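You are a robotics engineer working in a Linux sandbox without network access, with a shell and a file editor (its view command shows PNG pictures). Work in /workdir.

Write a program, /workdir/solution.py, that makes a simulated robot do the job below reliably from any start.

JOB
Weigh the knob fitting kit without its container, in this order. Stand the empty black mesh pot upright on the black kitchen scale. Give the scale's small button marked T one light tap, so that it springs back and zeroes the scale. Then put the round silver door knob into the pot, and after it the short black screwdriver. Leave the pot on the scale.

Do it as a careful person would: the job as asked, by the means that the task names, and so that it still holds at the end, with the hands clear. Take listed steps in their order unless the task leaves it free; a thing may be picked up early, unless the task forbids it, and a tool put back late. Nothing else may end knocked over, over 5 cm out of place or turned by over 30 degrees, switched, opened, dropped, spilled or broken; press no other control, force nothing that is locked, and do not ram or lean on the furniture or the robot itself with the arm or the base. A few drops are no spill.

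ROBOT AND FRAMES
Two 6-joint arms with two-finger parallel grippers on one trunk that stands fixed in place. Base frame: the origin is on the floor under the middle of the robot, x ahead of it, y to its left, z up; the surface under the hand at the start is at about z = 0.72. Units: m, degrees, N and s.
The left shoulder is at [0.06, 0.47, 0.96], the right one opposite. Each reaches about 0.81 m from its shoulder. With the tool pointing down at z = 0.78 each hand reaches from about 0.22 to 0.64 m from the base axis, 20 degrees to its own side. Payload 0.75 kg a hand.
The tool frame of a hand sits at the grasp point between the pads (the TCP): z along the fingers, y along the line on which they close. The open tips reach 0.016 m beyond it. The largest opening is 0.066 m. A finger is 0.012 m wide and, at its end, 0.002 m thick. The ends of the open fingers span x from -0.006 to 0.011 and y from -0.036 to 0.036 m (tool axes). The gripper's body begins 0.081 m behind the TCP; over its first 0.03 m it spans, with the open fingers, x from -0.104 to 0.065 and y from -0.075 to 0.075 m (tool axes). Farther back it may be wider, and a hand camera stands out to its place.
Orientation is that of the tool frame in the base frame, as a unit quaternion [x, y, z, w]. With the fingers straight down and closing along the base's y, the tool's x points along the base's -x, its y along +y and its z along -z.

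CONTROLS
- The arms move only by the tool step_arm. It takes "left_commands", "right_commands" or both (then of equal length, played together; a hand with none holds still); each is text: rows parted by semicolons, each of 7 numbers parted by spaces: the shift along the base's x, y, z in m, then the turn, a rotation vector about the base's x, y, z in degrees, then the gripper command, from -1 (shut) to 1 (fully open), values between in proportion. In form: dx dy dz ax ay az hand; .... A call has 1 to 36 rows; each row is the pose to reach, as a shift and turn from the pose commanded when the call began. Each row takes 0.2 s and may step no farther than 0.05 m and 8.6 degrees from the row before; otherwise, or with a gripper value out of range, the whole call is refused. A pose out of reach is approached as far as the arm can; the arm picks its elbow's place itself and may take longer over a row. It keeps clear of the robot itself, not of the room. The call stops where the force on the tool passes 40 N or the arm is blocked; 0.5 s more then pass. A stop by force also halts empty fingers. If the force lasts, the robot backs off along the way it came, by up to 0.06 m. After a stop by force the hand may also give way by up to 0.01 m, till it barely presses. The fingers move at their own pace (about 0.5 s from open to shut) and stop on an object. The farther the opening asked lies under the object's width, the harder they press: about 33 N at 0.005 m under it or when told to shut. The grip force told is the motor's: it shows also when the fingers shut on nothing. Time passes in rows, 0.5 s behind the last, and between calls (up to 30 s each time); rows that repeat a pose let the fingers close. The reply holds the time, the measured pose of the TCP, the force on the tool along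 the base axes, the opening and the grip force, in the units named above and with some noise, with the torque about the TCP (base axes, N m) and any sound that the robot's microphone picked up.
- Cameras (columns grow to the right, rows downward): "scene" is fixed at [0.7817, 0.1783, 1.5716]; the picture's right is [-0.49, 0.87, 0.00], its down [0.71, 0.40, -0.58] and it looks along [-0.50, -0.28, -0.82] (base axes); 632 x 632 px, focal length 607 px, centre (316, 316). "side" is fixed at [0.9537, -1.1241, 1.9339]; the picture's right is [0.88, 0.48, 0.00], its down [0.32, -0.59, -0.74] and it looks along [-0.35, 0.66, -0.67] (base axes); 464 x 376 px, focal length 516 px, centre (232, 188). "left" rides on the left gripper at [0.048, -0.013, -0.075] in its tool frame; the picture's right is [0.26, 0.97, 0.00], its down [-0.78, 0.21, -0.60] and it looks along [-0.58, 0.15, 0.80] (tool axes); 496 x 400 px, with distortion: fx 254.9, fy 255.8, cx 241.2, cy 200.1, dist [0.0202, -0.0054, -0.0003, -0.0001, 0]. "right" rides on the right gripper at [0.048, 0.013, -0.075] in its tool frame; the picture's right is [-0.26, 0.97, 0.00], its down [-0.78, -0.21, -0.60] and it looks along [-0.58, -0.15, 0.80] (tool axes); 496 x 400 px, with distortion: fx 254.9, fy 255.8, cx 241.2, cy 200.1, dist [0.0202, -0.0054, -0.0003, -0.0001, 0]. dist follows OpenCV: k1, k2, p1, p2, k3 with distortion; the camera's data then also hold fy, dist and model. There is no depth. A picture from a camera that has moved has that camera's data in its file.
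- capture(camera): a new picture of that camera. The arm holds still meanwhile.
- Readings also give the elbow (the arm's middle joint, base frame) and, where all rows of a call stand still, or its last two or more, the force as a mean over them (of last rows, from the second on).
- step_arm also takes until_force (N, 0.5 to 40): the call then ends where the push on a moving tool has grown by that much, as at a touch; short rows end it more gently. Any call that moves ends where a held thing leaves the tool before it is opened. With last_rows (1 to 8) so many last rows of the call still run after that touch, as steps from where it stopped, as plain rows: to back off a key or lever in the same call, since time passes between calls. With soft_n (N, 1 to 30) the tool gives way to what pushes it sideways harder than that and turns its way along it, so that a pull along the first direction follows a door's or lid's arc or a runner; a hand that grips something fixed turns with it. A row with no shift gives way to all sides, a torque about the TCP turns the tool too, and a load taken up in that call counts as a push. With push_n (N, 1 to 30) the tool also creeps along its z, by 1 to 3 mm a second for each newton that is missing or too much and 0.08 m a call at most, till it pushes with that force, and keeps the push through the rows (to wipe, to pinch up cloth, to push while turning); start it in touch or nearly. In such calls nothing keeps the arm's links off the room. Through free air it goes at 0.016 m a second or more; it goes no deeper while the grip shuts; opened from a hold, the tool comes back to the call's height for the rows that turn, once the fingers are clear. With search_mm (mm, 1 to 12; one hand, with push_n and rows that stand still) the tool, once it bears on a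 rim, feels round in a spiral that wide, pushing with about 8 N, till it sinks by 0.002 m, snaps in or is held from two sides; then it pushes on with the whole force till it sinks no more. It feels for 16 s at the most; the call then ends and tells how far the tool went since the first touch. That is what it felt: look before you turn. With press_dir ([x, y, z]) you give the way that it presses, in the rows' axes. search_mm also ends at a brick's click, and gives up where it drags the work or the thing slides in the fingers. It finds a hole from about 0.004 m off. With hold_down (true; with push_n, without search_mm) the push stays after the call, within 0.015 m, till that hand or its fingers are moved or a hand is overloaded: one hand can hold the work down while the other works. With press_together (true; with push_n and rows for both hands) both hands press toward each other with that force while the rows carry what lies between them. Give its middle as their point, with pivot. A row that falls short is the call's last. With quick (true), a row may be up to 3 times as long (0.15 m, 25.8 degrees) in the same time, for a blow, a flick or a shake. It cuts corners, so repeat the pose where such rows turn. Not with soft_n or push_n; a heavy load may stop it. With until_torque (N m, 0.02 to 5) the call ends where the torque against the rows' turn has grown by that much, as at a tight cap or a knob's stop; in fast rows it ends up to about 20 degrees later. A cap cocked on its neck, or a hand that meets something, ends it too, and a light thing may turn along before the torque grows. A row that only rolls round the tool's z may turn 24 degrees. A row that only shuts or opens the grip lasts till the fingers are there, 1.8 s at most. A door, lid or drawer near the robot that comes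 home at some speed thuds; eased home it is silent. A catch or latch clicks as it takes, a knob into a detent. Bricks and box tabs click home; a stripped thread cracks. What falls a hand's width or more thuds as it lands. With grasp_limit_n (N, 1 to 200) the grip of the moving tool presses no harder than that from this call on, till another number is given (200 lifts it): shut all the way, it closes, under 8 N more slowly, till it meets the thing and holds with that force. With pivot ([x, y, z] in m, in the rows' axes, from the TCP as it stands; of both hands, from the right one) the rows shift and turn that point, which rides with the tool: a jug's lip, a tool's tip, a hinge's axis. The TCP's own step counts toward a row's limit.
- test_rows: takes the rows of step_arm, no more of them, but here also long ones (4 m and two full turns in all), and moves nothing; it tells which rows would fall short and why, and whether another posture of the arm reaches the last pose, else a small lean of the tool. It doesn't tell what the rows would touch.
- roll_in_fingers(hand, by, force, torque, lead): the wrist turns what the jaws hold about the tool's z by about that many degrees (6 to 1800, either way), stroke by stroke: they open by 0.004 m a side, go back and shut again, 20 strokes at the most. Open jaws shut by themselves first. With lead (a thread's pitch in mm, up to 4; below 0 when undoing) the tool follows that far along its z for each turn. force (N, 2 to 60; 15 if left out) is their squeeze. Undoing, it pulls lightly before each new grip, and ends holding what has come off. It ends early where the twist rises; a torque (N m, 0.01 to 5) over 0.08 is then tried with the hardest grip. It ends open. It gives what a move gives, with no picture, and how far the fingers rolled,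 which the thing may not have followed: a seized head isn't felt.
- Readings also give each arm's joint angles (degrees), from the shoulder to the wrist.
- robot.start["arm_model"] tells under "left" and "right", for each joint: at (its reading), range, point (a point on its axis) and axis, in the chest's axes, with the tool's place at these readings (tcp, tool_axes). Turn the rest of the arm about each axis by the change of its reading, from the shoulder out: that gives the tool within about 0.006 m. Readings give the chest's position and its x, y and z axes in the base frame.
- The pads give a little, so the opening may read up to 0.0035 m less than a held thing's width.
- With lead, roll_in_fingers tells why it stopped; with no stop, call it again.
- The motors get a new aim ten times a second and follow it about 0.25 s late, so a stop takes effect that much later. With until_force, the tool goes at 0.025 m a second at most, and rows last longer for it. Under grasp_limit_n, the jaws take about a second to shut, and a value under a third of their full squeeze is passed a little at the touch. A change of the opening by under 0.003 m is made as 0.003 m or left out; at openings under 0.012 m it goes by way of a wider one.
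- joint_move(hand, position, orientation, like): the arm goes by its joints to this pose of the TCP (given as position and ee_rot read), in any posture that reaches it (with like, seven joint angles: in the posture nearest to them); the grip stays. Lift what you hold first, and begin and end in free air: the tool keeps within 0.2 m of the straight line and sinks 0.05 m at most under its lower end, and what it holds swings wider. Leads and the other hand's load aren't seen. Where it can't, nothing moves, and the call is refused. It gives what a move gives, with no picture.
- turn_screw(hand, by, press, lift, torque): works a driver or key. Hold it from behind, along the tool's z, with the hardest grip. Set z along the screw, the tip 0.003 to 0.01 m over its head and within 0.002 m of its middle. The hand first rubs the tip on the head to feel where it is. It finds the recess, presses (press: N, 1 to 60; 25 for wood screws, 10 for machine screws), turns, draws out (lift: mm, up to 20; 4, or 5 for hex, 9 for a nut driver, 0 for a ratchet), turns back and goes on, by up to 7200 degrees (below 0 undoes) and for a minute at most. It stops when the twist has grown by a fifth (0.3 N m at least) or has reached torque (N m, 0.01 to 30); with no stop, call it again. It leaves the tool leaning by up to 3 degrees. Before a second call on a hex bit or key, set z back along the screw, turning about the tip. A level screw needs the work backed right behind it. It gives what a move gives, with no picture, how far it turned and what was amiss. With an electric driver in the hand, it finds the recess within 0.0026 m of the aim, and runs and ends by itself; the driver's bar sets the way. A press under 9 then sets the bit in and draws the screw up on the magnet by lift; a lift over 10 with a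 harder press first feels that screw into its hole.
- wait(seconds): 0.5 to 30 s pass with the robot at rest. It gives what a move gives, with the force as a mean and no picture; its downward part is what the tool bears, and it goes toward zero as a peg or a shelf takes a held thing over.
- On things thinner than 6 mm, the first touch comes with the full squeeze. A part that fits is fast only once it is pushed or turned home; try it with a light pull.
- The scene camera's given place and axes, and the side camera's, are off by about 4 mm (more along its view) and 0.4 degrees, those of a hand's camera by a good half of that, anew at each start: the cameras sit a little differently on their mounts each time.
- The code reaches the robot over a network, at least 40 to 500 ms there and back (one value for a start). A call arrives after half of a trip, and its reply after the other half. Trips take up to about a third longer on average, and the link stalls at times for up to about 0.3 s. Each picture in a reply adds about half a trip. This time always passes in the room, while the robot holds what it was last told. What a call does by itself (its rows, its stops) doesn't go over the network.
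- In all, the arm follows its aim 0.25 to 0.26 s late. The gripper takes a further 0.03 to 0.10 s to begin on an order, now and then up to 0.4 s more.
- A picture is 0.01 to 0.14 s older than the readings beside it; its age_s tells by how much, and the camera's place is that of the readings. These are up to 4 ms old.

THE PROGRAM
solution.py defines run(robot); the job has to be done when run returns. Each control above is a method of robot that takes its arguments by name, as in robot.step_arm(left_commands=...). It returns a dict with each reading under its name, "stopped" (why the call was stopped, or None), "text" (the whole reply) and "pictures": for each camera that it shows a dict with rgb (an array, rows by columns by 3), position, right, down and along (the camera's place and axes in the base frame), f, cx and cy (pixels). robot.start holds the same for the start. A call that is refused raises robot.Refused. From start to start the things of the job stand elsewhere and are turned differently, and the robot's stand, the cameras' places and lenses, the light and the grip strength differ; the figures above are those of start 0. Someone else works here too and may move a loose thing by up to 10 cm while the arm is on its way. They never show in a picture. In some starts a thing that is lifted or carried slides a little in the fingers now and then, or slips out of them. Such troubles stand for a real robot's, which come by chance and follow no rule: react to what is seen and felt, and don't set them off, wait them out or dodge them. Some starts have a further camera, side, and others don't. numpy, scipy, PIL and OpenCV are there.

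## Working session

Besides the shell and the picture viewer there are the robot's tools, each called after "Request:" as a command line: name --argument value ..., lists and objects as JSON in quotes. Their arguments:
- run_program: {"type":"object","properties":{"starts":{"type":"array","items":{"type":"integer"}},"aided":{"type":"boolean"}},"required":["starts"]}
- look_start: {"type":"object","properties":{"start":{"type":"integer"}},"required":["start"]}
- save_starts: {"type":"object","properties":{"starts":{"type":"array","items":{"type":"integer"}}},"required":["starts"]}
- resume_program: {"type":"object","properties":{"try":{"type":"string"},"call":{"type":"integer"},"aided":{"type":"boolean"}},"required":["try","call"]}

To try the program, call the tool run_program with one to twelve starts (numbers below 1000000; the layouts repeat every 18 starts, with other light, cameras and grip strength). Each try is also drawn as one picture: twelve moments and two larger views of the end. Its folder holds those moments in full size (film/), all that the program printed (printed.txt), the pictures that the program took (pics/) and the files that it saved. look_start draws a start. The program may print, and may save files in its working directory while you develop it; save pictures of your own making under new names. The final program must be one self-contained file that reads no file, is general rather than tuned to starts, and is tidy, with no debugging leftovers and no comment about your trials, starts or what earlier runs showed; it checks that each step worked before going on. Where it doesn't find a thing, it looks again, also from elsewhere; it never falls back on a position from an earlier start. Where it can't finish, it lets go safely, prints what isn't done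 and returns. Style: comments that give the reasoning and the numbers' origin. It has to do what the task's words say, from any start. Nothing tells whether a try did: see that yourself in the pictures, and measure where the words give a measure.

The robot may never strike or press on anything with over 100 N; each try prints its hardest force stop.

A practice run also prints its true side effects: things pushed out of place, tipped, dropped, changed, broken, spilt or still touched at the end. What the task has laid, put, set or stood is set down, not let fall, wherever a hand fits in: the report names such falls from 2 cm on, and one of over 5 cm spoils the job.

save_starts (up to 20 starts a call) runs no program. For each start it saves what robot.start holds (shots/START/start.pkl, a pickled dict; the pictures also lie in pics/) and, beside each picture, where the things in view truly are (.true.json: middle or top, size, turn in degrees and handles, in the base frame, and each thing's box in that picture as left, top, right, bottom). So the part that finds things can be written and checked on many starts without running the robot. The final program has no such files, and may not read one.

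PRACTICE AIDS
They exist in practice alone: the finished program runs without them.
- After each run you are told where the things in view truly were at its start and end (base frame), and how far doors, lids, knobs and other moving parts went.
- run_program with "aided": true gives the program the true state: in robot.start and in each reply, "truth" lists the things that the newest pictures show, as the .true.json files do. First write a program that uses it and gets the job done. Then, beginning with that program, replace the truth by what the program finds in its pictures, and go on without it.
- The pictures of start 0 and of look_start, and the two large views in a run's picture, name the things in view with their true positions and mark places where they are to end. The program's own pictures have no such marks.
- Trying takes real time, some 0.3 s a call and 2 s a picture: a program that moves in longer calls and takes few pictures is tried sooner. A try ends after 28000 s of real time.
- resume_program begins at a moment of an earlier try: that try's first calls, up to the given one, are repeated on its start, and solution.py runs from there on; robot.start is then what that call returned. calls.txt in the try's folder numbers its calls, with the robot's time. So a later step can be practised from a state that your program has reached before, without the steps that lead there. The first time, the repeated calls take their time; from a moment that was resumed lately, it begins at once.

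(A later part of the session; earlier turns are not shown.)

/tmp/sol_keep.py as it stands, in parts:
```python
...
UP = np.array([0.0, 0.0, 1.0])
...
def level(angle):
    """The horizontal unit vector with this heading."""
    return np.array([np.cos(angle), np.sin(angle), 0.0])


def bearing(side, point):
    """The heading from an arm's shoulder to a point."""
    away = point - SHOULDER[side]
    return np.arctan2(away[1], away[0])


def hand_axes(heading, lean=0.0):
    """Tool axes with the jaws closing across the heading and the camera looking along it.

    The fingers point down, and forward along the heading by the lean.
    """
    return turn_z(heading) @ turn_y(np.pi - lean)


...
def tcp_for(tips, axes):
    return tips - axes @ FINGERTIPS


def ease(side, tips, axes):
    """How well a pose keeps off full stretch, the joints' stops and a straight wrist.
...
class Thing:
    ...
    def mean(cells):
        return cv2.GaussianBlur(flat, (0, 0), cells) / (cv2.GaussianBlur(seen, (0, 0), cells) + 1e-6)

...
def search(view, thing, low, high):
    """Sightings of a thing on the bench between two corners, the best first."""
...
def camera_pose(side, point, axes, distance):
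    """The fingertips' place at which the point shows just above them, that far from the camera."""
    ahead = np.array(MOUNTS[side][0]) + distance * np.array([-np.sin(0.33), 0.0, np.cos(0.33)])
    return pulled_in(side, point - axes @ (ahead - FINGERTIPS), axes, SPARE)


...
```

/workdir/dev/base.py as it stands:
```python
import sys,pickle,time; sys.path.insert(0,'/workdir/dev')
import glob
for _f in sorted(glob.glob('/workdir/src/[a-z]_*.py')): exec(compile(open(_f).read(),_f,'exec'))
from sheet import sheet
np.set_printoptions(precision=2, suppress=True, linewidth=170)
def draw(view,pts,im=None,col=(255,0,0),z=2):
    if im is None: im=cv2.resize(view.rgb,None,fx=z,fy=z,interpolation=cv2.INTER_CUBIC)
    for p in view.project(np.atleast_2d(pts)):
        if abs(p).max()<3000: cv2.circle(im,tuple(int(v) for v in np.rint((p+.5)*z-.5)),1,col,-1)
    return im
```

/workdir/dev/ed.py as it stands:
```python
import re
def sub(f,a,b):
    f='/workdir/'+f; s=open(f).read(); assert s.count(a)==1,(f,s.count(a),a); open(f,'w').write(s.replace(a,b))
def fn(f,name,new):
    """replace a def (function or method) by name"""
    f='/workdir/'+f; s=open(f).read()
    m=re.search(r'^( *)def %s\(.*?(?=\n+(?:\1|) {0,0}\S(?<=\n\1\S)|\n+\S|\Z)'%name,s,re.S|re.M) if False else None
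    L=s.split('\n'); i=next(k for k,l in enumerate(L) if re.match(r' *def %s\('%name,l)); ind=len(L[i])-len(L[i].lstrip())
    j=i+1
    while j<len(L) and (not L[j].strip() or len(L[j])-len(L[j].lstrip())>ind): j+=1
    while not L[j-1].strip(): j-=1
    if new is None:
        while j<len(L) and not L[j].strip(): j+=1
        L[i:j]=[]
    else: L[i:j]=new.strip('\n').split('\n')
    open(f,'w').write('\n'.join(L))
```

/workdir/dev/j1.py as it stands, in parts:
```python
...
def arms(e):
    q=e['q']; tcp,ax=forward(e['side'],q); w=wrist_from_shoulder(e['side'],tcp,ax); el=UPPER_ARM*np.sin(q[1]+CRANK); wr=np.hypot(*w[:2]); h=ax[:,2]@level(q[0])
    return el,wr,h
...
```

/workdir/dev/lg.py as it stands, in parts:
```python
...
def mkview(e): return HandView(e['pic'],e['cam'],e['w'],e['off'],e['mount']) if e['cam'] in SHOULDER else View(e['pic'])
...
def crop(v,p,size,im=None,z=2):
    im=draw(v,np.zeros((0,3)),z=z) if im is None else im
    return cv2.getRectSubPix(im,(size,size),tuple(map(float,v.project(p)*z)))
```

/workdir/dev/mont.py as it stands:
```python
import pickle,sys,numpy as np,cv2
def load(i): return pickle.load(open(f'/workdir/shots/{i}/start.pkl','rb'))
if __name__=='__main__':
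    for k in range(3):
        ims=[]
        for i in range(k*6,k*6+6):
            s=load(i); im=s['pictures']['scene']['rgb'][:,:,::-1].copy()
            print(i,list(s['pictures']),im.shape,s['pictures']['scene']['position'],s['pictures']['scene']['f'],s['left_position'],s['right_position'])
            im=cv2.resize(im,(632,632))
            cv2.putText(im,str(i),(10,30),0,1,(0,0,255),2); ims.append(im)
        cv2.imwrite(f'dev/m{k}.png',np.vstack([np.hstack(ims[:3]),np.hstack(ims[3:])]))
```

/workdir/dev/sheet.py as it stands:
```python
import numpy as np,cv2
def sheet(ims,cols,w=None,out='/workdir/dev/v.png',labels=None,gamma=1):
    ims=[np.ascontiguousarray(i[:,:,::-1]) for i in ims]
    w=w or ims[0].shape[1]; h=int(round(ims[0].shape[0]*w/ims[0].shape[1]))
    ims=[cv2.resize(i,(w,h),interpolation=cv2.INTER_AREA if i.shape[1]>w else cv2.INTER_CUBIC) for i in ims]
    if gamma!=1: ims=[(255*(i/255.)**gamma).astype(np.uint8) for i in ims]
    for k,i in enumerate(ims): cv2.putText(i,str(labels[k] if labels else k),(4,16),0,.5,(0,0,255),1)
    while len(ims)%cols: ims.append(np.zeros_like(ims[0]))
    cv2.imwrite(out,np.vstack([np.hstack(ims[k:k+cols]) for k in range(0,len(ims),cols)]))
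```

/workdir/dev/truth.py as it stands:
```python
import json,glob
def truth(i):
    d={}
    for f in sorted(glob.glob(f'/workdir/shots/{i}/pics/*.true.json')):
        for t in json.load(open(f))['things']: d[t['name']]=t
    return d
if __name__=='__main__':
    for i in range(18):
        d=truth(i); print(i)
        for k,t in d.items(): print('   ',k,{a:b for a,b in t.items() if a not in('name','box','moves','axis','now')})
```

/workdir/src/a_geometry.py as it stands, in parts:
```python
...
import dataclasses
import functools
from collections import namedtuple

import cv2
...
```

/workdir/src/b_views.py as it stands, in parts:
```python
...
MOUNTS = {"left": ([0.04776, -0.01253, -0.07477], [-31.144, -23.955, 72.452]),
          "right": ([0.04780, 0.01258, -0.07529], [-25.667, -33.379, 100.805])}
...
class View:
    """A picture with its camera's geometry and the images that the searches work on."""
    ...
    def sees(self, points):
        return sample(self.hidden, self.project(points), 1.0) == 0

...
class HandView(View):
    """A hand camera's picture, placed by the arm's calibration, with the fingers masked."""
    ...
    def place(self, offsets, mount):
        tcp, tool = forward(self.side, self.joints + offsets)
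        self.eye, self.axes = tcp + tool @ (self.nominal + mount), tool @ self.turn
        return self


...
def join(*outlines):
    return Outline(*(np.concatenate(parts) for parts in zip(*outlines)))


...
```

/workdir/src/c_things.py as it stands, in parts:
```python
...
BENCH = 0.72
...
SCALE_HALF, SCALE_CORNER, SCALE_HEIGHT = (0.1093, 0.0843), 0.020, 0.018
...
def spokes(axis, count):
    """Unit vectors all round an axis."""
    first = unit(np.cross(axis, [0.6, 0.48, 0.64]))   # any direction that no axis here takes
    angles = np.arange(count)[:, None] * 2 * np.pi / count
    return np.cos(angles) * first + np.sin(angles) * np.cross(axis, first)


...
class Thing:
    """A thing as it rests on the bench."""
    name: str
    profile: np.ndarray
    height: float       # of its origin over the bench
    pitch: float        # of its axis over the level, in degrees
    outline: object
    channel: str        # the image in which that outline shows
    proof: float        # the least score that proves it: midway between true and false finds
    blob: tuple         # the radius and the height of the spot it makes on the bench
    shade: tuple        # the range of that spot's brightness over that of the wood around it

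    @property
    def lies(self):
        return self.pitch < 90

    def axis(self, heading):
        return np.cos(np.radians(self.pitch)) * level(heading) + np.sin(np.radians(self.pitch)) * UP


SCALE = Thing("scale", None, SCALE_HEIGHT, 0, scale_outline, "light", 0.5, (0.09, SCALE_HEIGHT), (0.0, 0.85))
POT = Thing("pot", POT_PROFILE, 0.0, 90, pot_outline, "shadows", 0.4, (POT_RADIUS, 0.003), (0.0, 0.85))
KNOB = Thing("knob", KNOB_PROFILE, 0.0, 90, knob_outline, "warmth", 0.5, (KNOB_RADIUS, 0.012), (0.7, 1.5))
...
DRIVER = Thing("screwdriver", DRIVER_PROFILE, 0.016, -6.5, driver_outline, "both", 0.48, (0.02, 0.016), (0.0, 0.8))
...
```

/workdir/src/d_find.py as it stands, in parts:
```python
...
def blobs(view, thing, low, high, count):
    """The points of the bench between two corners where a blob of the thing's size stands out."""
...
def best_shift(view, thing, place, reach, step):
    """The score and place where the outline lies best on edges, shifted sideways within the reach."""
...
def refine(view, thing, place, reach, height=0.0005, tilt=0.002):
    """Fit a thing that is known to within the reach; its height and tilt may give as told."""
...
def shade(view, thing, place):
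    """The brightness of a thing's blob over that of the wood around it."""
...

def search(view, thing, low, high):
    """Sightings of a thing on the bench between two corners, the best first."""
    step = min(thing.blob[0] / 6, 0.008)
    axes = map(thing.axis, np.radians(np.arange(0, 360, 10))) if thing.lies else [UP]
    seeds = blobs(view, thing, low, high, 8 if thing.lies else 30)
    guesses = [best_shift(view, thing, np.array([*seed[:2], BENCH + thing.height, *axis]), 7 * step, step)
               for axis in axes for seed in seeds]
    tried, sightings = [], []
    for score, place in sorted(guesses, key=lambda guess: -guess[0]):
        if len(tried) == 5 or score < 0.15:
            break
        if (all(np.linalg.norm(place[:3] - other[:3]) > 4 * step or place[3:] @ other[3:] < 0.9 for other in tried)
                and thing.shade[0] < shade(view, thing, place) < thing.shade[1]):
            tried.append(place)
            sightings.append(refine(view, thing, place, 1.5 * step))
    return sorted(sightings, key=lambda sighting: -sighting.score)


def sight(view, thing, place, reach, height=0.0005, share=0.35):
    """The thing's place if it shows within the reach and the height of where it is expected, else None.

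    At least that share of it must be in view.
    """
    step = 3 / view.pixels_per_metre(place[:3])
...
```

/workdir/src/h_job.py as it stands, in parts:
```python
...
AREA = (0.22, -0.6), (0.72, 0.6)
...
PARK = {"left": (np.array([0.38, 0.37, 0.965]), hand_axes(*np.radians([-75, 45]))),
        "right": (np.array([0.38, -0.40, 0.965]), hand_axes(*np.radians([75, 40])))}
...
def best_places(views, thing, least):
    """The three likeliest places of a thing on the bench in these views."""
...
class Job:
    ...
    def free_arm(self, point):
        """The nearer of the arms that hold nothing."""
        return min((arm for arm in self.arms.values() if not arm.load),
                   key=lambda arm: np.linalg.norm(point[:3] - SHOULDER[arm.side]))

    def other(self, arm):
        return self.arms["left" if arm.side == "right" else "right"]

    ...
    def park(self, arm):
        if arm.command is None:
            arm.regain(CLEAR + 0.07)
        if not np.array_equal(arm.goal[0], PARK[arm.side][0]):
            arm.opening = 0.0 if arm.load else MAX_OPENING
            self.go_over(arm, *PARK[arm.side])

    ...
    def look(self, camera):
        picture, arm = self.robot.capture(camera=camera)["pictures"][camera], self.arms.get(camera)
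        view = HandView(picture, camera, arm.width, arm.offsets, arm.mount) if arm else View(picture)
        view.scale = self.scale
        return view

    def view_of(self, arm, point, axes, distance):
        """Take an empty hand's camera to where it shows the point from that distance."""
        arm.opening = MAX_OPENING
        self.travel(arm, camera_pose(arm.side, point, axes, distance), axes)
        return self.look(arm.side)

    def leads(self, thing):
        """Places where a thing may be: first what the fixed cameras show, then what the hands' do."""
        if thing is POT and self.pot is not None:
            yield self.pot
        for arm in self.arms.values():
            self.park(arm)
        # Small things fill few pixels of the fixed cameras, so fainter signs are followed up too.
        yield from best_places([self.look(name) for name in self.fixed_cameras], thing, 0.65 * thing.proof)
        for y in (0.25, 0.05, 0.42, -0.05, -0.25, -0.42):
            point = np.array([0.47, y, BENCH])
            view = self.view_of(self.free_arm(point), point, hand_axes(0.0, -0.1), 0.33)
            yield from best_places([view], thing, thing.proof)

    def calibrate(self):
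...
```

View /workdir/dev/v.png

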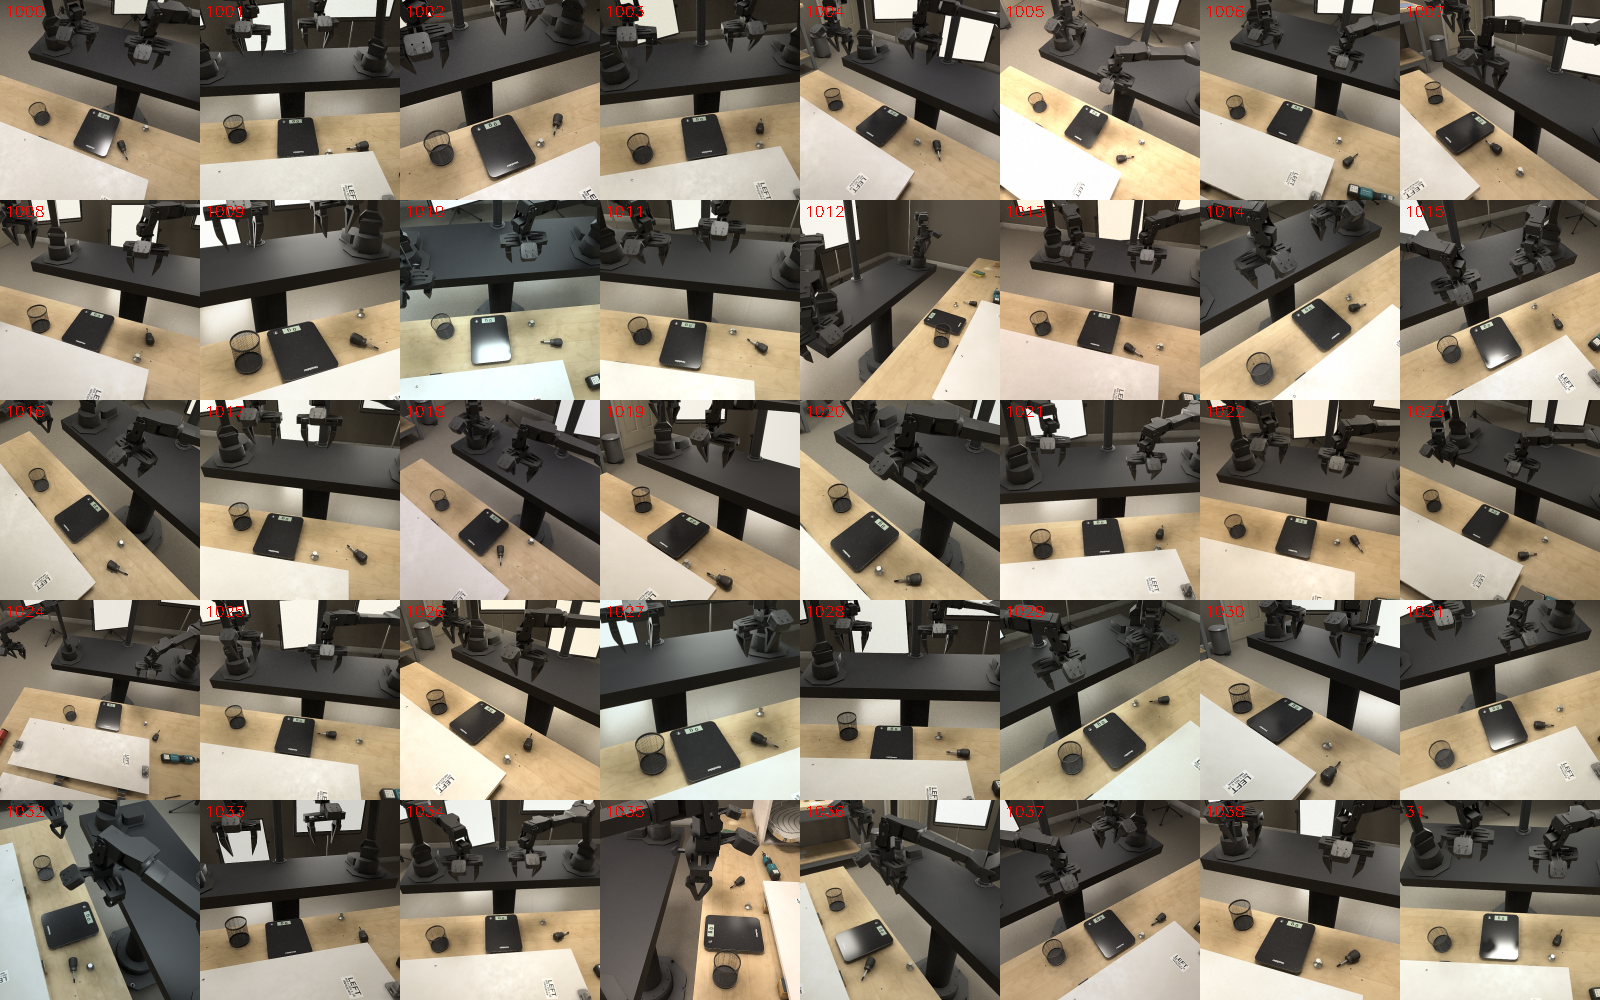

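```bash
cd /workdir && cat > dev/a14.py <<'E'
exec(open('/workdir/dev/base.py').read())
from truth import truth; from mont import load
from multiprocessing import Pool
NAMES={'pot':'pen pot','knob':'spare door knob','screwdriver':'stubby screwdriver','scale':'kitchen scale'}
TH=[t for t in (SCALE,POT,KNOB,DRIVER) if t.name[:3] in sys.argv[1].split(',')]
def one(st):
    S=load(st); T=truth(st); o=''; t0=time.time(); bad_any=False
    sc=T['kitchen scale']; scale=np.r_[sc['centre'][:2],.738,level(np.radians(sc['yaw']+90))]
    for cam in('scene','side'):
        if cam not in S['pictures']: continue
        v=View(S['pictures'][cam]); o+=' |'
        for th in TH:
            v.scale=None if th is SCALE else scale
            if NAMES[th.name] not in T: o+='   %s  unseen  '%th.name[:3]; continue
            t=T[NAMES[th.name]]; c=np.array(t['centre']); yaw=t['yaw']+(90 if th is SCALE else 0)
            if th is DRIVER: c-=.022*level(np.radians(yaw))
            good=[0];bad=[0]
            for s in search(v,th,*AREA):
                d=np.linalg.norm(s.place[:2]-c[:2])*1e3; y=(np.degrees(np.arctan2(s.place[4],s.place[3]))-yaw+180)%360-180 if th.lies else 0
                (good if d<25 and abs(y)<25 else bad).append(s.score)
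            o+=' %s%s %.2f/%.2f'%('!!' if max(good)<=max(bad) else '  ',th.name[:3],max(good),max(bad))
    return '%d%s t%.1f'%(st,o,time.time()-t0)
ids=list(map(int,sys.argv[2:])) or sorted(int(d.split('/')[-1]) for d in glob.glob('/workdir/shots/*'))
with Pool(2) as p:
    for l in p.imap(one,ids): print(l)
E
OMP_NUM_THREADS=1 python3 dev/a14.py sca,pot,kno,scr 31 $(seq 1000 1038)
```

```text
31 |   sca 0.94/0.56   pot 1.00/0.15   kno 0.99/0.28   scr 0.94/0.44 |   sca 1.00/0.66   pot 0.94/0.32   kno 0.86/0.29   scr 0.65/0.10 t8.6
1000 |   sca 1.00/0.40   pot 0.98/0.22   kno 0.76/0.22   scr 0.86/0.43 | !!sca 0.00/0.49   pot 0.92/0.37   kno 0.98/0.65   scr 0.93/0.46 t8.9
1001 |   sca 0.97/0.55   pot 1.00/0.27   kno 0.27/0.04   scr 0.70/0.36 |   sca 1.00/0.57   pot 0.98/0.26   kno 0.77/0.33   scr 0.77/0.57 t8.2
1002 |   sca 1.00/0.53   pot 0.98/0.18   kno 0.90/0.17   scr 0.90/0.50 |   sca 1.00/0.61   pot 0.89/0.15   kno 0.98/0.14   scr 0.88/0.52 t8.0
1003 |   sca 1.00/0.54   pot 0.99/0.14   kno 0.79/0.04   scr 0.95/0.45 |   sca 0.94/0.46   pot 0.95/0.19   kno 0.91/0.32   scr 0.92/0.50 t7.3
1004 |   sca 0.99/0.62   pot 1.00/0.14   kno 0.96/0.15   scr 0.90/0.47 |   sca 1.00/0.64   pot 0.76/0.28   kno 0.59/0.20   scr 0.71/0.50 t8.2
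1005 |   sca 1.00/0.60   pot 0.94/0.14   kno 0.85/0.25   scr 0.80/0.46 |   sca 1.00/0.54   pot 0.87/0.36   kno 0.93/0.28   scr 0.86/0.46 t7.9
1006 |   sca 1.00/0.48   pot 0.97/0.15   kno 1.00/0.33   scr 0.81/0.37 |   sca 1.00/0.62   pot 0.85/0.18   kno 0.90/0.23   scr 0.75/0.48 t8.3
1007 |   sca 0.99/0.50   pot 0.99/0.22   kno 0.94/0.20   scr 0.86/0.37 |   sca 0.78/0.47   pot 0.97/0.25   kno 0.71/0.23   scr 0.68/0.53 t7.6
1008 |   sca 1.00/0.49   pot 1.00/0.25   kno 0.97/0.11   scr 0.91/0.49 |   sca 0.99/0.57   pot 0.95/0.32   kno 0.79/0.30   scr 0.76/0.55 t7.8
1009 |   sca 0.89/0.54   pot 0.95/0.20   kno 0.61/0.09   scr 0.78/0.35 |   sca 0.99/0.48   pot 0.98/0.24   kno 0.95/0.25   scr 0.90/0.42 t7.1
1010 | !!sca 0.00/0.46   pot 0.98/0.21   kno 0.95/0.17   scr 0.83/0.45 |   sca 1.00/0.69   pot 0.99/0.34   kno 0.79/0.25   scr 0.72/0.61 t9.1
1011 |   sca 1.00/0.54   pot 0.98/0.11   kno 0.89/0.17   scr 0.79/0.46 | !!sca 0.00/0.60   pot 0.82/0.41   kno 0.98/0.27   scr 0.87/0.57 t9.0
1012 |   sca 1.00/0.51   pot 0.71/0.36   kno 0.75/0.35   scr 0.74/0.37 |   sca 1.00/0.52   pot 0.86/0.24   kno 0.97/0.24   scr 0.84/0.46 t8.0
1013 |   sca 1.00/0.59   pot 0.98/0.14   kno 0.88/0.47   scr 0.77/0.39 | !!sca 0.00/0.47   pot 0.91/0.49   kno 0.97/0.47   scr 0.87/0.49 t7.8
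1014 |   sca 1.00/0.50   pot 0.95/0.22   kno 0.97/0.23   scr 0.85/0.44 |   sca 1.00/0.55   pot 0.89/0.22   kno 0.91/0.21   scr 0.88/0.48 t7.5
1015 |   sca 1.00/0.52   pot 1.00/0.27   kno 0.95/0.25   scr 0.90/0.44 |   sca 1.00/0.62   pot 0.91/0.24   kno 0.98/0.16   scr 0.97/0.48 t7.9
1016 |   sca 1.00/0.51   pot 0.98/0.20   kno 0.94/0.21   scr 0.81/0.43 |   sca 1.00/0.53   pot 0.98/0.01   kno 0.94/0.15   scr 0.91/0.51 t7.0
1017 |   sca 1.00/0.61   pot 1.00/0.11   kno 0.99/0.05   scr 0.73/0.42 |   sca 1.00/0.56   pot 0.91/0.46   kno 0.96/0.25   scr 0.69/0.53 t7.1
1018 |   sca 1.00/0.51   pot 0.95/0.12   kno 0.96/0.61   scr 0.88/0.50 |   sca 1.00/0.58   pot 0.92/0.16   kno 0.63/0.22   scr 0.82/0.57 t7.2
1019 |   sca 1.00/0.49   pot 1.00/0.23   kno 0.47/0.14   scr 0.50/0.38 |   sca 0.98/0.61   pot 0.95/0.30 !!kno 0.00/0.13   scr 0.60/0.44 t7.5
1020 |   sca 1.00/0.49   pot 0.95/0.20   kno 1.00/0.14   scr 0.64/0.39 |   sca 1.00/0.49   pot 0.95/0.11   kno 0.94/0.25   scr 0.95/0.55 t7.8
1021 |   sca 0.89/0.46   pot 0.98/0.29 !!kno 0.00/0.15   scr 0.93/0.50 |   sca 0.94/0.54   pot 0.95/0.20   kno 0.98/0.24   scr 0.82/0.42 t7.6
1022 |   sca 1.00/0.53   pot 0.98/0.12   kno 0.91/0.44   scr 0.81/0.54 |   sca 1.00/0.62   pot 0.85/0.43   kno 0.69/0.24   scr 0.65/0.59 t8.0
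1023 |   sca 1.00/0.56   pot 0.95/0.12   kno 0.97/0.20   scr 0.72/0.45 |   sca 1.00/0.58   pot 0.94/0.17   kno 0.88/0.18   scr 0.83/0.43 t7.6
1024 |   sca 0.98/0.62   pot 0.95/0.31   kno 0.98/0.30   scr 0.96/0.51 |   sca 0.99/0.68   pot 0.64/0.47   kno 0.54/0.32   scr 0.67/0.51 t9.0
1025 |   sca 1.00/0.52   pot 0.97/0.22   kno 0.87/0.28   scr 0.95/0.43 | !!sca 0.00/0.38   pot 0.93/0.27   kno 0.97/0.12   scr 0.90/0.49 t7.4
1026 |   sca 1.00/0.47   pot 1.00/0.12   kno 0.95/0.23   scr 0.92/0.46 |   sca 0.99/0.69   pot 0.85/0.23   kno 0.91/0.37   scr 0.84/0.48 t8.6
1027 |   sca 0.99/0.54   pot 0.96/0.20   kno 0.65/0.09   scr 0.77/0.35 |   sca 1.00/0.48   pot 0.98/0.24   kno 0.94/0.25   scr 0.94/0.51 t7.7
1028 |   sca 0.93/0.44   pot 1.00/0.23   kno 0.98/0.04   scr 0.75/0.48 |   sca 1.00/0.63   pot 0.78/0.36   kno 0.85/0.27   scr 0.86/0.59 t7.5
1029 |   sca 1.00/0.47   pot 0.95/0.11   kno 0.93/0.20   scr 0.85/0.52 |   sca 1.00/0.48   pot 0.98/0.26   kno 0.80/0.17   scr 0.84/0.61 t7.8
1030 |   sca 0.99/0.52   pot 1.00/0.18   kno 0.99/0.10   scr 0.77/0.35 |   sca 0.99/0.60   pot 0.77/0.40   kno 0.83/0.39   scr 0.62/0.27 t8.8
1031 |   sca 1.00/0.53   pot 0.98/0.18   kno 0.91/0.27   scr 0.75/0.44 |   sca 1.00/0.61   pot 0.80/0.24   kno 0.93/0.28   scr 0.80/0.45 t8.4
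1032 |   sca 1.00/0.55   pot 0.96/0.20   kno 0.97/0.15   scr 0.82/0.37 |   sca 1.00/0.62   pot 0.85/0.33   kno 0.99/0.31   scr 0.84/0.51 t7.9
1033 |   sca 0.85/0.61   pot 0.99/0.25   kno 0.62/0.00   scr 0.81/0.32 |   sca 0.99/0.48   pot 0.95/0.26   kno 0.95/0.17   scr 0.79/0.53 t8.2
1034 |   sca 1.00/0.68   pot 0.99/0.17   kno 0.97/0.54   scr 0.77/0.40 |   sca 1.00/0.64   pot 0.81/0.40   kno 1.00/0.07   scr 0.88/0.50 t8.6
1035 |   sca 1.00/0.54   pot 0.85/0.36   kno 0.97/0.19   scr 0.93/0.57 |   sca 1.00/0.61   pot 0.88/0.16   kno 0.99/0.34   scr 0.94/0.52 t8.2
1036 |   sca 0.91/0.57   pot 0.96/0.16   kno 0.86/0.47   scr 0.85/0.40 |   sca 0.92/0.55   pot 0.93/0.39 !!kno 0.32/0.42   scr 0.83/0.75 t7.8
1037 |   sca 1.00/0.40   pot 0.95/0.17   kno 0.95/0.21   scr 0.88/0.50 |   sca 1.00/0.61   pot 0.80/0.32   kno 1.00/0.09   scr 0.92/0.59 t8.0
1038 |   sca 1.00/0.49   pot 1.00/0.12   kno 1.00/0.23   scr 0.74/0.44 |   sca 1.00/0.55   pot 0.98/0.29   kno 0.91/0.34   scr 0.86/0.60 t7.9
```

```bash
cd /workdir && cp -r src old/src5 && cat > /tmp/e1.py <<'E'
import sys; sys.path.insert(0,'/workdir/dev')
from ed import *
fn('src/d_find.py','search','''
def search(view, thing, low, high):
    """Sightings of a thing on the bench between two corners, the best first."""
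    if thing is SCALE:
        # A lamp's glare can whiten half of its top, so it is tried everywhere, not just at dark blobs.
        step = 0.011
        seeds = np.mgrid[low[0] + 7 * step:high[0]:14 * step, low[1] + 7 * step:high[1]:14 * step].reshape(2, -1).T
    else:
        step = thing.blob[0] / 6
        seeds = blobs(view, thing, low, high, 8 if thing.lies else 30)
    axes = map(thing.axis, np.radians(np.arange(0, 360, 10))) if thing.lies else [UP]
    guesses = [best_shift(view, thing, np.array([*seed[:2], BENCH + thing.height, *axis]), 7 * step, step)
               for axis in axes for seed in seeds]
    tried, sightings = [], []
    for score, place in sorted(guesses, key=lambda guess: -guess[0]):
        if len(tried) == 5 or score < 0.15:
            break
        if (all(np.linalg.norm(place[:3] - other[:3]) > 4 * step or place[3:] @ other[3:] < 0.9 for other in tried)
                and (thing is SCALE or thing.shade[0] < shade(view, thing, place) < thing.shade[1])):
            tried.append(place)
            sightings.append(refine(view, thing, place, 1.5 * step))
    return sorted(sightings, key=lambda sighting: -sighting.score)
''')
sub('src/c_things.py','''    blob: tuple         # the radius and the height of the spot it makes on the bench
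    shade: tuple        # the range of that spot's brightness over that of the wood around it''','''    blob: tuple = ()    # the radius and the height of the spot it makes on the bench
    shade: tuple = ()   # the range of that spot's brightness over that of the wood around it''')
sub('src/c_things.py','"light", 0.5, (0.09, SCALE_HEIGHT), (0.0, 0.85))','"light", 0.72)')
E
python3 /tmp/e1.py && OMP_NUM_THREADS=1 python3 dev/a14.py sca | awk '{printf "%s%s", $0, (NR%2?"   ":"\n")}'
```

```text
0 |   sca 1.00/0.56 |   sca 0.98/0.70 t6.1   1 |   sca 1.00/0.60 |   sca 0.84/0.56 t6.4
2 |   sca 0.89/0.56 |   sca 1.00/0.48 t6.6   3 |   sca 1.00/0.61 |   sca 1.00/0.63 t6.3
4 |   sca 1.00/0.56 |   sca 1.00/0.51 t6.1   5 |   sca 1.00/0.53 |   sca 0.94/0.55 t6.1
6 |   sca 0.96/0.44 |   sca 1.00/0.65 t6.2   7 |   sca 0.88/0.56 |   sca 0.99/0.52 t6.0
8 |   sca 1.00/0.62 |   sca 0.98/0.57 t5.9   9 |   sca 1.00/0.48 |   sca 1.00/0.48 t6.0
10 |   sca 0.89/0.56 |   sca 1.00/0.62 t6.0   11 |   sca 0.86/0.55 |   sca 1.00/0.54 t6.1
12 |   sca 0.88/0.43 |   sca 1.00/0.62 t6.0   13 |   sca 1.00/0.56 |   sca 1.00/0.62 t6.1
14 |   sca 1.00/0.54 |   sca 0.91/0.77 t6.4   15 |   sca 1.00/0.49 |   sca 0.95/0.59 t5.7
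16 |   sca 0.87/0.48 |   sca 0.99/0.64 t5.5   17 |   sca 1.00/0.55 |   sca 0.99/0.59 t6.2
31 |   sca 0.94/0.46 |   sca 1.00/0.66 t6.0   1000 |   sca 1.00/0.55 |   sca 0.67/0.49 t6.2
1001 |   sca 0.97/0.55 |   sca 1.00/0.57 t6.0   1002 |   sca 1.00/0.53 |   sca 1.00/0.61 t6.2
1003 |   sca 1.00/0.48 |   sca 0.94/0.53 t5.9   1004 |   sca 0.99/0.63 |   sca 1.00/0.65 t6.3
1005 |   sca 1.00/0.49 |   sca 1.00/0.54 t6.2   1006 |   sca 1.00/0.48 |   sca 1.00/0.63 t6.4
1007 |   sca 0.99/0.50 |   sca 0.78/0.67 t6.6   1008 |   sca 1.00/0.49 |   sca 0.99/0.58 t6.1
1009 |   sca 0.89/0.42 |   sca 0.99/0.42 t6.6   1010 |   sca 0.91/0.46 |   sca 1.00/0.69 t6.4
1011 |   sca 1.00/0.54 |   sca 0.71/0.51 t6.2   1012 |   sca 1.00/0.51 |   sca 1.00/0.52 t6.3
1013 |   sca 1.00/0.59 | !!sca 0.00/0.47 t6.2   1014 |   sca 1.00/0.53 |   sca 1.00/0.75 t6.5
1015 |   sca 1.00/0.53 |   sca 1.00/0.62 t6.3   1016 |   sca 1.00/0.51 |   sca 1.00/0.53 t6.3
1017 |   sca 1.00/0.61 |   sca 1.00/0.58 t6.4   1018 |   sca 1.00/0.51 |   sca 1.00/0.58 t6.6
1019 |   sca 1.00/0.49 |   sca 0.98/0.61 t6.3   1020 |   sca 1.00/0.49 |   sca 1.00/0.54 t6.5
1021 |   sca 0.89/0.46 |   sca 0.94/0.54 t6.1   1022 |   sca 1.00/0.53 |   sca 1.00/0.62 t6.9
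1023 |   sca 1.00/0.56 |   sca 1.00/0.58 t6.5   1024 |   sca 0.98/0.62 |   sca 0.99/0.69 t5.9
1025 |   sca 1.00/0.54 |   sca 0.68/0.30 t6.6   1026 |   sca 1.00/0.47 |   sca 0.99/0.67 t6.0
1027 |   sca 0.99/0.54 |   sca 1.00/0.48 t6.7   1028 |   sca 0.93/0.44 |   sca 1.00/0.63 t6.3
1029 |   sca 1.00/0.54 |   sca 1.00/0.48 t6.5   1030 |   sca 0.99/0.51 |   sca 0.99/0.60 t6.7
1031 |   sca 1.00/0.53 |   sca 1.00/0.61 t6.1   1032 |   sca 1.00/0.55 |   sca 1.00/0.65 t6.6
1033 |   sca 0.85/0.60 |   sca 0.99/0.49 t6.6   1034 |   sca 1.00/0.69 |   sca 1.00/0.64 t6.4
1035 |   sca 1.00/0.54 |   sca 1.00/0.60 t6.2   1036 |   sca 0.91/0.57 |   sca 0.91/0.56 t6.9
1037 |   sca 1.00/0.47 |   sca 1.00/0.60 t5.8   1038 |   sca 1.00/0.54 |   sca 1.00/0.58 t6.8
```

```bash
cd /workdir && cat > dev/a41.py <<'E'
exec(open('/workdir/dev/lg.py').read())
from mont import load
S=load(0)
def fake(side,tips,axes):
    p=dict(S['pictures'][side]); R=axes@Rotation.from_rotvec(MOUNTS[side][1],degrees=True).as_matrix()
    p.update(position=tcp_for(tips,axes)+axes@np.array(MOUNTS[side][0]),right=R[:,0],down=R[:,1],along=R[:,2])
    return HandView(p,side,.066,np.zeros(6),np.zeros(3))
xs=np.arange(.28,.63,.04); ys=np.arange(-.5,.51,.04)
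def cover(views,r):
    for x in xs:
        print('%.2f '%x+''.join(str(sum(v.sees(np.array([x,y,.735])+r*spokes(UP,16)).mean()>.85 for v in views)) for y in ys))
def views(pts,f,d):
    V=[]
    for x,y in pts:
        p=np.array([x,y,BENCH]); side='left' if y>0 else 'right'; ax=f(side,p); t=camera_pose(side,p,ax,d); V.append(fake(side,t,ax)); print(np.round(t,2),round(ease(side,t,ax),1),end=' ')
    print(); return V
P=[fake(s,*PARK[s]) for s in PARK]
print('park'); cover(P,.04)
Y=(.25,.05,.42,-.05,-.25,-.42)
for name,V in (('old',views([(.47,y) for y in Y],lambda s,p:hand_axes(0,-.1),.33)),('bearing',views([(.47,y) for y in Y],lambda s,p:hand_axes(bearing(s,p),.1),.33)),
   ('b2',views([(.47,y) for y in (.2,-.2,.01,-.01,.38,-.38)],lambda s,p:hand_axes(bearing(s,p),.2),.36))):
    print(name); cover(V,.04); print('scale'); cover(V,.11)
E
python3 dev/a41.py
```

```text
park
0.28 00000000122222200000000000
0.32 00000000022222110000000000
0.36 00000000122222110000000000
0.40 00000001122222111000000000
0.44 00011112222222222211111111
0.48 11111122222222222211111111
0.52 11111222222222222221111111
0.56 11111222222222222222111111
0.60 11112222222222222222211111
[0.43 0.26 0.95] 1.0 [0.39 0.1  0.95] 1.0 [0.43 0.43 0.95] 1.0 [ 0.39 -0.1   0.95] 1.0 [ 0.43 -0.26  0.95] 1.0 [ 0.43 -0.43  0.95] 1.0 
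[0.4  0.3  0.93] 1.0 [0.42 0.12 0.93] 1.0 [0.39 0.44 0.93] 1.0 [ 0.42 -0.12  0.93] 1.0 [ 0.4  -0.3   0.93] 1.0 [ 0.39 -0.44  0.93] 1.0 
[0.38 0.28 0.95] 1.0 [ 0.38 -0.28  0.95] 1.0 [0.4  0.11 0.95] 1.0 [ 0.4  -0.11  0.95] 1.0 [0.35 0.42 0.95] 1.0 [ 0.35 -0.42  0.95] 1.0 
old
0.28 00000000000000000000000000
0.32 00000110000000000001100000
0.36 01101111111000011111110110
0.40 22222221111122211112222222
0.44 22232222223100132211223322
0.48 11111112111200111111111111
0.52 11101110111100111101110111
0.56 11101112111100111121110111
0.60 11111112111100111121112111
scale
0.28 00000000000000000000000000
0.32 00000000000000000000000000
0.36 00000000000000000000000000
0.40 00000010000000000000000000
0.44 00010000111000011110001000
0.48 11101111011000111101111111
0.52 10100110010000001000110001
0.56 01000100010000001000100010
0.60 01000100010000011100100010
bearing
0.28 00000000000000000000000000
0.32 00000000000000100000000000
0.36 00000000001111100000000000
0.40 11100011110111101111001111
0.44 11222221011111111012222211
0.48 12221111111111111111111221
0.52 22211122111222111122111222
0.56 22110122212222221222101122
0.60 21110122221222212222101112
scale
0.28 00000000000000000000000000
0.32 00000000000000000000000000
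0.36 00000000000000000000000000
0.40 00000000000000000000000000
0.44 00000000000000000000000000
0.48 11100110000101100011100111
0.52 10011110001001110011111111
0.56 11011010011111111101100010
0.60 01000011000121100010000110
b2
0.28 00000000000000000000000000
0.32 00000000011000011000000000
0.36 00000000001222211000000000
0.40 11111122210122101122111111
0.44 11122111201122110221222111
0.48 11222111211122111211122211
0.52 11222112222222222221122221
0.56 02221112333222233321012220
0.60 02211123322222222332111220
scale
0.28 00000000000000000000000000
0.32 00000000000000000000000000
0.36 00000000000000000000000000
0.40 00000000000000000000000000
0.44 00000000010001000000000100
0.48 11110011100122100111011111
0.52 01121111101122110011112111
0.56 00100111111222111111111110
0.60 00110000121111112100001100
```

```bash
cd /workdir && python3 - <<'E'
s=open('dev/a41.py').read()
s=s[:s.index("print('park')")]+'''
from truth import truth
for n in N.values():
    c=np.array([truth(i)[n]['centre'] for i in range(18) if n in truth(i)]); print(n,c.min(0),c.max(0))
for name,V in (('old2',views([(x,y) for x in (.45,.34) for y in (.2,-.2,.01,.38,-.38)],lambda s,p:hand_axes(0,-.1),.36)),
 ('b3',views([(x,y) for x in (.45,.32) for y in (.2,-.2,.01,.38,-.38)],lambda s,p:hand_axes(bearing(s,p)/2,.1),.36))):
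    print(name); cover(V+P,.04); print('scale'); cover(V+P,.11)
'''
open('dev/a41.py','w').write(s)
E
python3 dev/a41.py
```

```text
pen pot [ 0.37 -0.37  0.77] [ 0.56 -0.16  0.77]
spare door knob [0.32 0.06 0.73] [0.55 0.27 0.73]
stubby screwdriver [0.38 0.1  0.74] [0.58 0.3  0.74]
kitchen scale [ 0.4  -0.1   0.73] [0.5  0.   0.73]
[0.4  0.21 0.98] 1.0 [ 0.4  -0.21  0.98] 1.0 [0.35 0.08 0.98] 1.0 [0.4  0.39 0.98] 1.0 [ 0.4  -0.39  0.98] 1.0 [0.29 0.21 0.98] 1.0 [ 0.29 -0.21  0.98] 1.0 [0.29 0.03 0.98] 1.0 [0.29 0.39 0.98] 1.0 [ 0.29 -0.39  0.98] 1.0 
[0.36 0.24 0.96] 1.0 [ 0.36 -0.24  0.96] 1.0 [0.37 0.06 0.96] 1.0 [0.35 0.4  0.96] 1.0 [ 0.35 -0.4   0.96] 1.0 [0.24 0.25 0.96] 1.0 [ 0.24 -0.25  0.96] 1.0 [0.24 0.07 0.96] 1.0 [0.23 0.41 0.96] 1.0 [ 0.23 -0.41  0.96] 1.0 
old2
0.28 22222211232333312233432222
0.32 22332222344444343444444332
0.36 23322222222335332223333432
0.40 33332333344224344333334433
0.44 33233445532345545644343444
0.48 23333344422233444633333332
0.52 33333444422233444643333333
0.56 33344444432234445664354333
0.60 33346444432234445664454333
scale
0.28 00000000001220000010000000
0.32 11101110112222111011101111
0.36 11111111212222110221111110
0.40 01110111022222321111000110
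0.44 12211122122222321112111211
0.48 12210123222222332122101220
0.52 12311334222222343133211331
0.56 23321243222223344233212322
0.60 23322244222223344343222332
b3
0.28 11222222332233312322222221
0.32 12222111122233221222122221
0.36 23221111333443221222122332
0.40 23433334443556445444333442
0.44 33344234534344445645344443
0.48 34443344444344544544434444
0.52 34333444554544544454433343
0.56 33333455555555534446433333
0.60 33334565556566544445643333
scale
0.28 00000000001220000000000000
0.32 11110011212232100111111111
0.36 01112111212232111111101111
0.40 11100111122223210011010110
0.44 11220012322234211222102211
0.48 01221113322333323221123211
0.52 13331124333333324232212321
0.56 12322134444343343331123321
0.60 13332124544443333441123321
```

```bash
cd /workdir && cat > /tmp/e2.py <<'E'
import sys; sys.path.insert(0,'/workdir/dev')
from ed import *
sub('src/h_job.py','''        for y in (0.25, 0.05, 0.42, -0.05, -0.25, -0.42):
            point = np.array([0.47, y, BENCH])
            view = self.view_of(self.free_arm(point), point, hand_axes(0.0, -0.1), 0.33)
            yield from best_places([view], thing, thing.proof)
''','''        for arm in self.arms.values():
            self.park(arm)
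            yield from best_places([self.look(arm.side)], thing, thing.proof)
        # Between them, these views show every part of the bench past the fingers.
        for y, x in itertools.product((0.2, 0.01, 0.38, -0.2, -0.38), (0.45, 0.34)):
            point = np.array([x, y, BENCH])
            view = self.view_of(self.free_arm(point), point, hand_axes(0.0, -0.1), 0.36)
            yield from best_places([view], thing, thing.proof)
''')
sub('src/a_geometry.py','import functools\n','import functools\nimport itertools\n')
E
python3 /tmp/e2.py; grep -v "follow" runs/018_start29/o.txt | tail -42 | cut -c1-150; ls runs/018_start29/film; python3 - <<'E'
import pickle
L=pickle.load(open('/workdir/runs/018_start29/log.pkl','rb'))
print(len(L)); print(L[-1]['truth']['stubby screwdriver']); print(L[-1]['truth']['spare door knob']); print(L[-1]['truth']['pen pot'])
E
```

```text
 69 144.6     search knob s0.96 [-4.9  2.  -0. ] a0 tilt0 | s0.21 [  40.5 -451.1   -0. ] a0 tilt0 | s0.21 [ 34.1 126.2  -0. ] a0 tilt0 (0.9s)
 69 144.6     search knob s0.95 [-8.2  1.  -0. ] a0 tilt0 | s0.22 [114.5 347.8   0. ] a0 tilt0 | s0.22 [ 76.9 410.9  -0. ] a0 tilt0 (0.8s)
 71 153.1 pic 18 left close_in<take<put_in
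 71 153.1     sight knob s0.82 v1.00 [ 0.6  0.6 -0.5] a0 tilt0 [close_in] 
 71 153.1     plan_grasp lean 18 width 15.8 (0.5s)
 73 157.3 pic 19 left close_in<take<put_in
 73 157.3     sight knob s0.82 v1.00 [0.7 1.2 0.1] a0 tilt0 [close_in] 
 80 164.8     grip 0.0 -> 14.0 miss [ 1.  -1.2 -0.1] 
 81 165.9     plan_drop lean 27 fall 45 
 83 170.2 pic 20 right undisturbed<put_in
 83 170.2     sight scale s1.00 v0.81 [ 2.8 -8.7  0.2] a1 tilt0 [undisturbed] 
 83 170.2     sight pot s0.60 v0.96 [ 1.2 -9.  -0. ] a0 tilt0 [undisturbed] 
 91 177.7 pic 21 right undisturbed<put_in
 91 177.7     sight scale s1.00 v0.75 [ 2.8 -8.7  0.2] a1 tilt0 [undisturbed] 
 91 177.7     sight pot s0.58 v0.62 [ -0.7 -16.2   0. ] a0 tilt0 [undisturbed] 
 92 179.7     grip 17.9 -> 18.2 miss [ 1.3 -0.8  0.4] 
 95 184.2 pic 22 left inspect<weigh<weight_added
 95 184.2     sight scale s0.95 v0.96 [ 0.2  0.  -0.3] a0 tilt0 [inspect] 
 95 184.2     sight pot s0.61 v1.00 [ 0.5 -0.6  0.1] a0 tilt0 [inspect] (0.6s)
 95 184.2     same_reading False 
 97 191.3 pic 23 scene leads<take<put_in
 98 191.3 pic 24 side leads<take<put_in
 98 191.3     search screwdriver s0.70 [-4.5  2.5 -0. ] a0 tilt0 | s0.42 [-3.8 -0.3 -0. ] a156 tilt0 | s0.34 [3.3 2.3 0. ] a146 tilt0 (1.7s)
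 98 191.3     search screwdriver s0.91 [-7.9 -2.5 -0. ] a1 tilt0 | s0.60 [-6.3  0.  -0. ] a163 tilt0 | s0.21 [115.1 275.2  -0. ] a165 tilt0 (1.6s)
100 201.4 pic 25 left close_in<take<put_in
100 201.4     sight screwdriver s0.83 v1.00 [ 0.8  1.1 -0.5] a1 tilt0 [close_in] (0.5s)
100 201.4     plan_grasp lean 16 width 34.3 
102 208.0 pic 26 left close_in<take<put_in
102 208.0     sight screwdriver s0.78 v1.00 [ 1.3 -2.3 -1.7] a3 tilt0 [close_in] 
109 216.3     grip 0.0 -> 33.9 miss [2.2 0.2 0.9] 
110 217.4     plan_drop lean 57 fall 28 
113 227.7 pic 27 right undisturbed<put_in
113 227.7     sight scale s0.99 v0.82 [ 2.8 -8.5  0. ] a1 tilt0 [undisturbed] 
113 227.7     sight pot s0.65 v0.98 [  0.7 -10.2  -0.2] a0 tilt0 [undisturbed] 
122 236.1 pic 28 right undisturbed<put_in
122 236.1     sight scale s1.00 v0.79 [ 2.8 -8.5  0. ] a1 tilt0 [undisturbed] 
122 236.1     sight pot s0.54 v0.72 [  0.6 -10.6   0.3] a0 tilt0 [undisturbed] 
123 238.2     grip 38.3 -> 38.5 miss [ 0.5 -1.3  0.7] 
126 247.5 pic 29 left inspect<weigh<weight_added
126 247.5     sight scale s0.86 v0.95 [ 0.3 -0.2 -0.5] a0 tilt0 [inspect] 
126 247.5     sight pot s0.48 v1.00 [ 1.2 -1.1 -0.5] a0 tilt0 [inspect] (0.6s)
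126 247.5     same_reading False 
00_0s.png
01_22s.png
02_44s.png
03_62s.png
04_82s.png
05_104s.png
06_116s.png
07_145s.png
08_170s.png
09_192s.png
10_225s.png
11_255s.png
30
{'name': 'stubby screwdriver', 'centre': [0.472, -0.018, 0.817], 'size': [0.095, 0.036, 0.033], 'yaw': 85.0, 'tilt': 67, 'foot_top_z': [0.766, 0.869], 'handles': [[0.471, -0.029, 0.841]]}
{'name': 'spare door knob', 'centre': [0.468, -0.001, 0.756], 'size': [0.032, 0.032, 0.028], 'yaw': -96.0, 'tilt': 0, 'foot_top_z': [0.742, 0.77]}
{'name': 'pen pot', 'centre': [0.472, -0.008, 0.787], 'size': [0.08, 0.08, 0.098], 'yaw': -39.0, 'tilt': 0, 'foot_top_z': [0.738, 0.836]}
```

```bash
cd /workdir && python3 - <<'E'
import sys; sys.path.insert(0,'dev')
exec(open('dev/lg.py').read())
L=pickle.load(open('runs/018_start29/log.pkl','rb'))
ims=[]
for i in (22,29):
    v=mkview(L[i]); ims.append(crop(v,L[i]['places']['pot'][:3]+.05*UP,500,z=3))
im=cv2.imread('runs/018_start29/film/11_255s.png')[:,:,::-1]; print(im.shape); ims.append(cv2.resize(im,(500,500)))
sheet(ims,3,500,gamma=.7)
E
python3 - <<'E'
import pickle,glob
for d in sorted(glob.glob('/workdir/runs/01[378]_*')):
    try: L=pickle.load(open(d+'/log.pkl','rb'))
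    except: continue
    T=L[-1]['truth']; s=T['stubby screwdriver']; k=T['spare door knob']; p=T['pen pot']
    import numpy as np
    r=lambda t:(np.array(t['centre'][:2])-p['centre'][:2]).round(3)*1000
    print(d[-12:],'drv',r(s),s['foot_top_z'],s['tilt'],'knob',r(k),k['foot_top_z'],k['tilt'])
E
```

```text
(400, 640, 3)
/013_start10 drv [-1.  7.] [0.735, 0.828] 43 knob [  1. -13.] [0.742, 0.77] 0
/013_start11 drv [ 3. -6.] [0.733, 0.838] 98 knob [20. -4.] [0.742, 0.77] 0
/013_start13 drv [-4.  2.] [0.736, 0.829] 45 knob [ 2. -6.] [0.742, 0.77] 0
/013_start15 drv [-6.  0.] [0.737, 0.826] 42 knob [-5. 12.] [0.742, 0.77] 0
/013_start16 drv [129. 322.] [0.72, 0.753] 0 knob [ 57. 242.] [0.72, 0.748] 0
/013_start17 drv [4. 0.] [0.738, 0.84] 64 knob [ 15. -13.] [0.742, 0.77] 0
/017_start16 drv [-2.  6.] [0.735, 0.827] 43 knob [ 14. -13.] [0.742, 0.77] 0
/017_start18 drv [0. 6.] [0.735, 0.826] 42 knob [ 10. -12.] [0.742, 0.77] 0
/017_start19 drv [-6. -4.] [0.735, 0.829] 45 knob [-3.  7.] [0.742, 0.77] 0
/017_start20 drv [ 7. -4.] [0.739, 0.841] 70 knob [-15.  14.] [0.729, 0.779] 109
/017_start21 drv [0. 6.] [0.736, 0.829] 45 knob [ 0. -7.] [0.742, 0.77] 0
/017_start22 drv [-3.  7.] [0.734, 0.83] 47 knob [ 6. -4.] [0.742, 0.77] 0
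/018_start23 drv [-2.  5.] [0.734, 0.831] 48 knob [ 2. -9.] [0.742, 0.77] 0
/018_start24 drv [-5.  2.] [0.735, 0.829] 44 knob [  3. -11.] [0.742, 0.77] 0
/018_start25 drv [-3.  8.] [0.735, 0.829] 45 knob [ 6. -8.] [0.742, 0.77] 0
/018_start26 drv [-1.  8.] [0.732, 0.83] 49 knob [13. 10.] [0.732, 0.776] 109
/018_start27 drv [0. 5.] [0.737, 0.828] 44 knob [  8. -10.] [0.742, 0.77] 0
/018_start28 drv [2. 7.] [0.734, 0.831] 48 knob [-5. -1.] [0.742, 0.77] 0
/018_start29 drv [  0. -10.] [0.766, 0.869] 67 knob [-4.  7.] [0.742, 0.77] 0
/018_start30 drv [ 1. -9.] [0.731, 0.834] 72 knob [-17.  11.] [0.742, 0.77] 0
/018_start31 drv [-58. 522.] [0.72, 0.753] 0 knob [ 38. 483.] [0.72, 0.748] 0
/018_start32 drv [-1. 16.] [0.739, 0.839] 88 knob [-17.   6.] [0.742, 0.77] 0
/018_start33 drv [-1.  7.] [0.737, 0.828] 44 knob [ 7. -6.] [0.742, 0.77] 0
/018_start34 drv [-2.  6.] [0.737, 0.825] 42 knob [  9. -12.] [0.742, 0.77] 0
```

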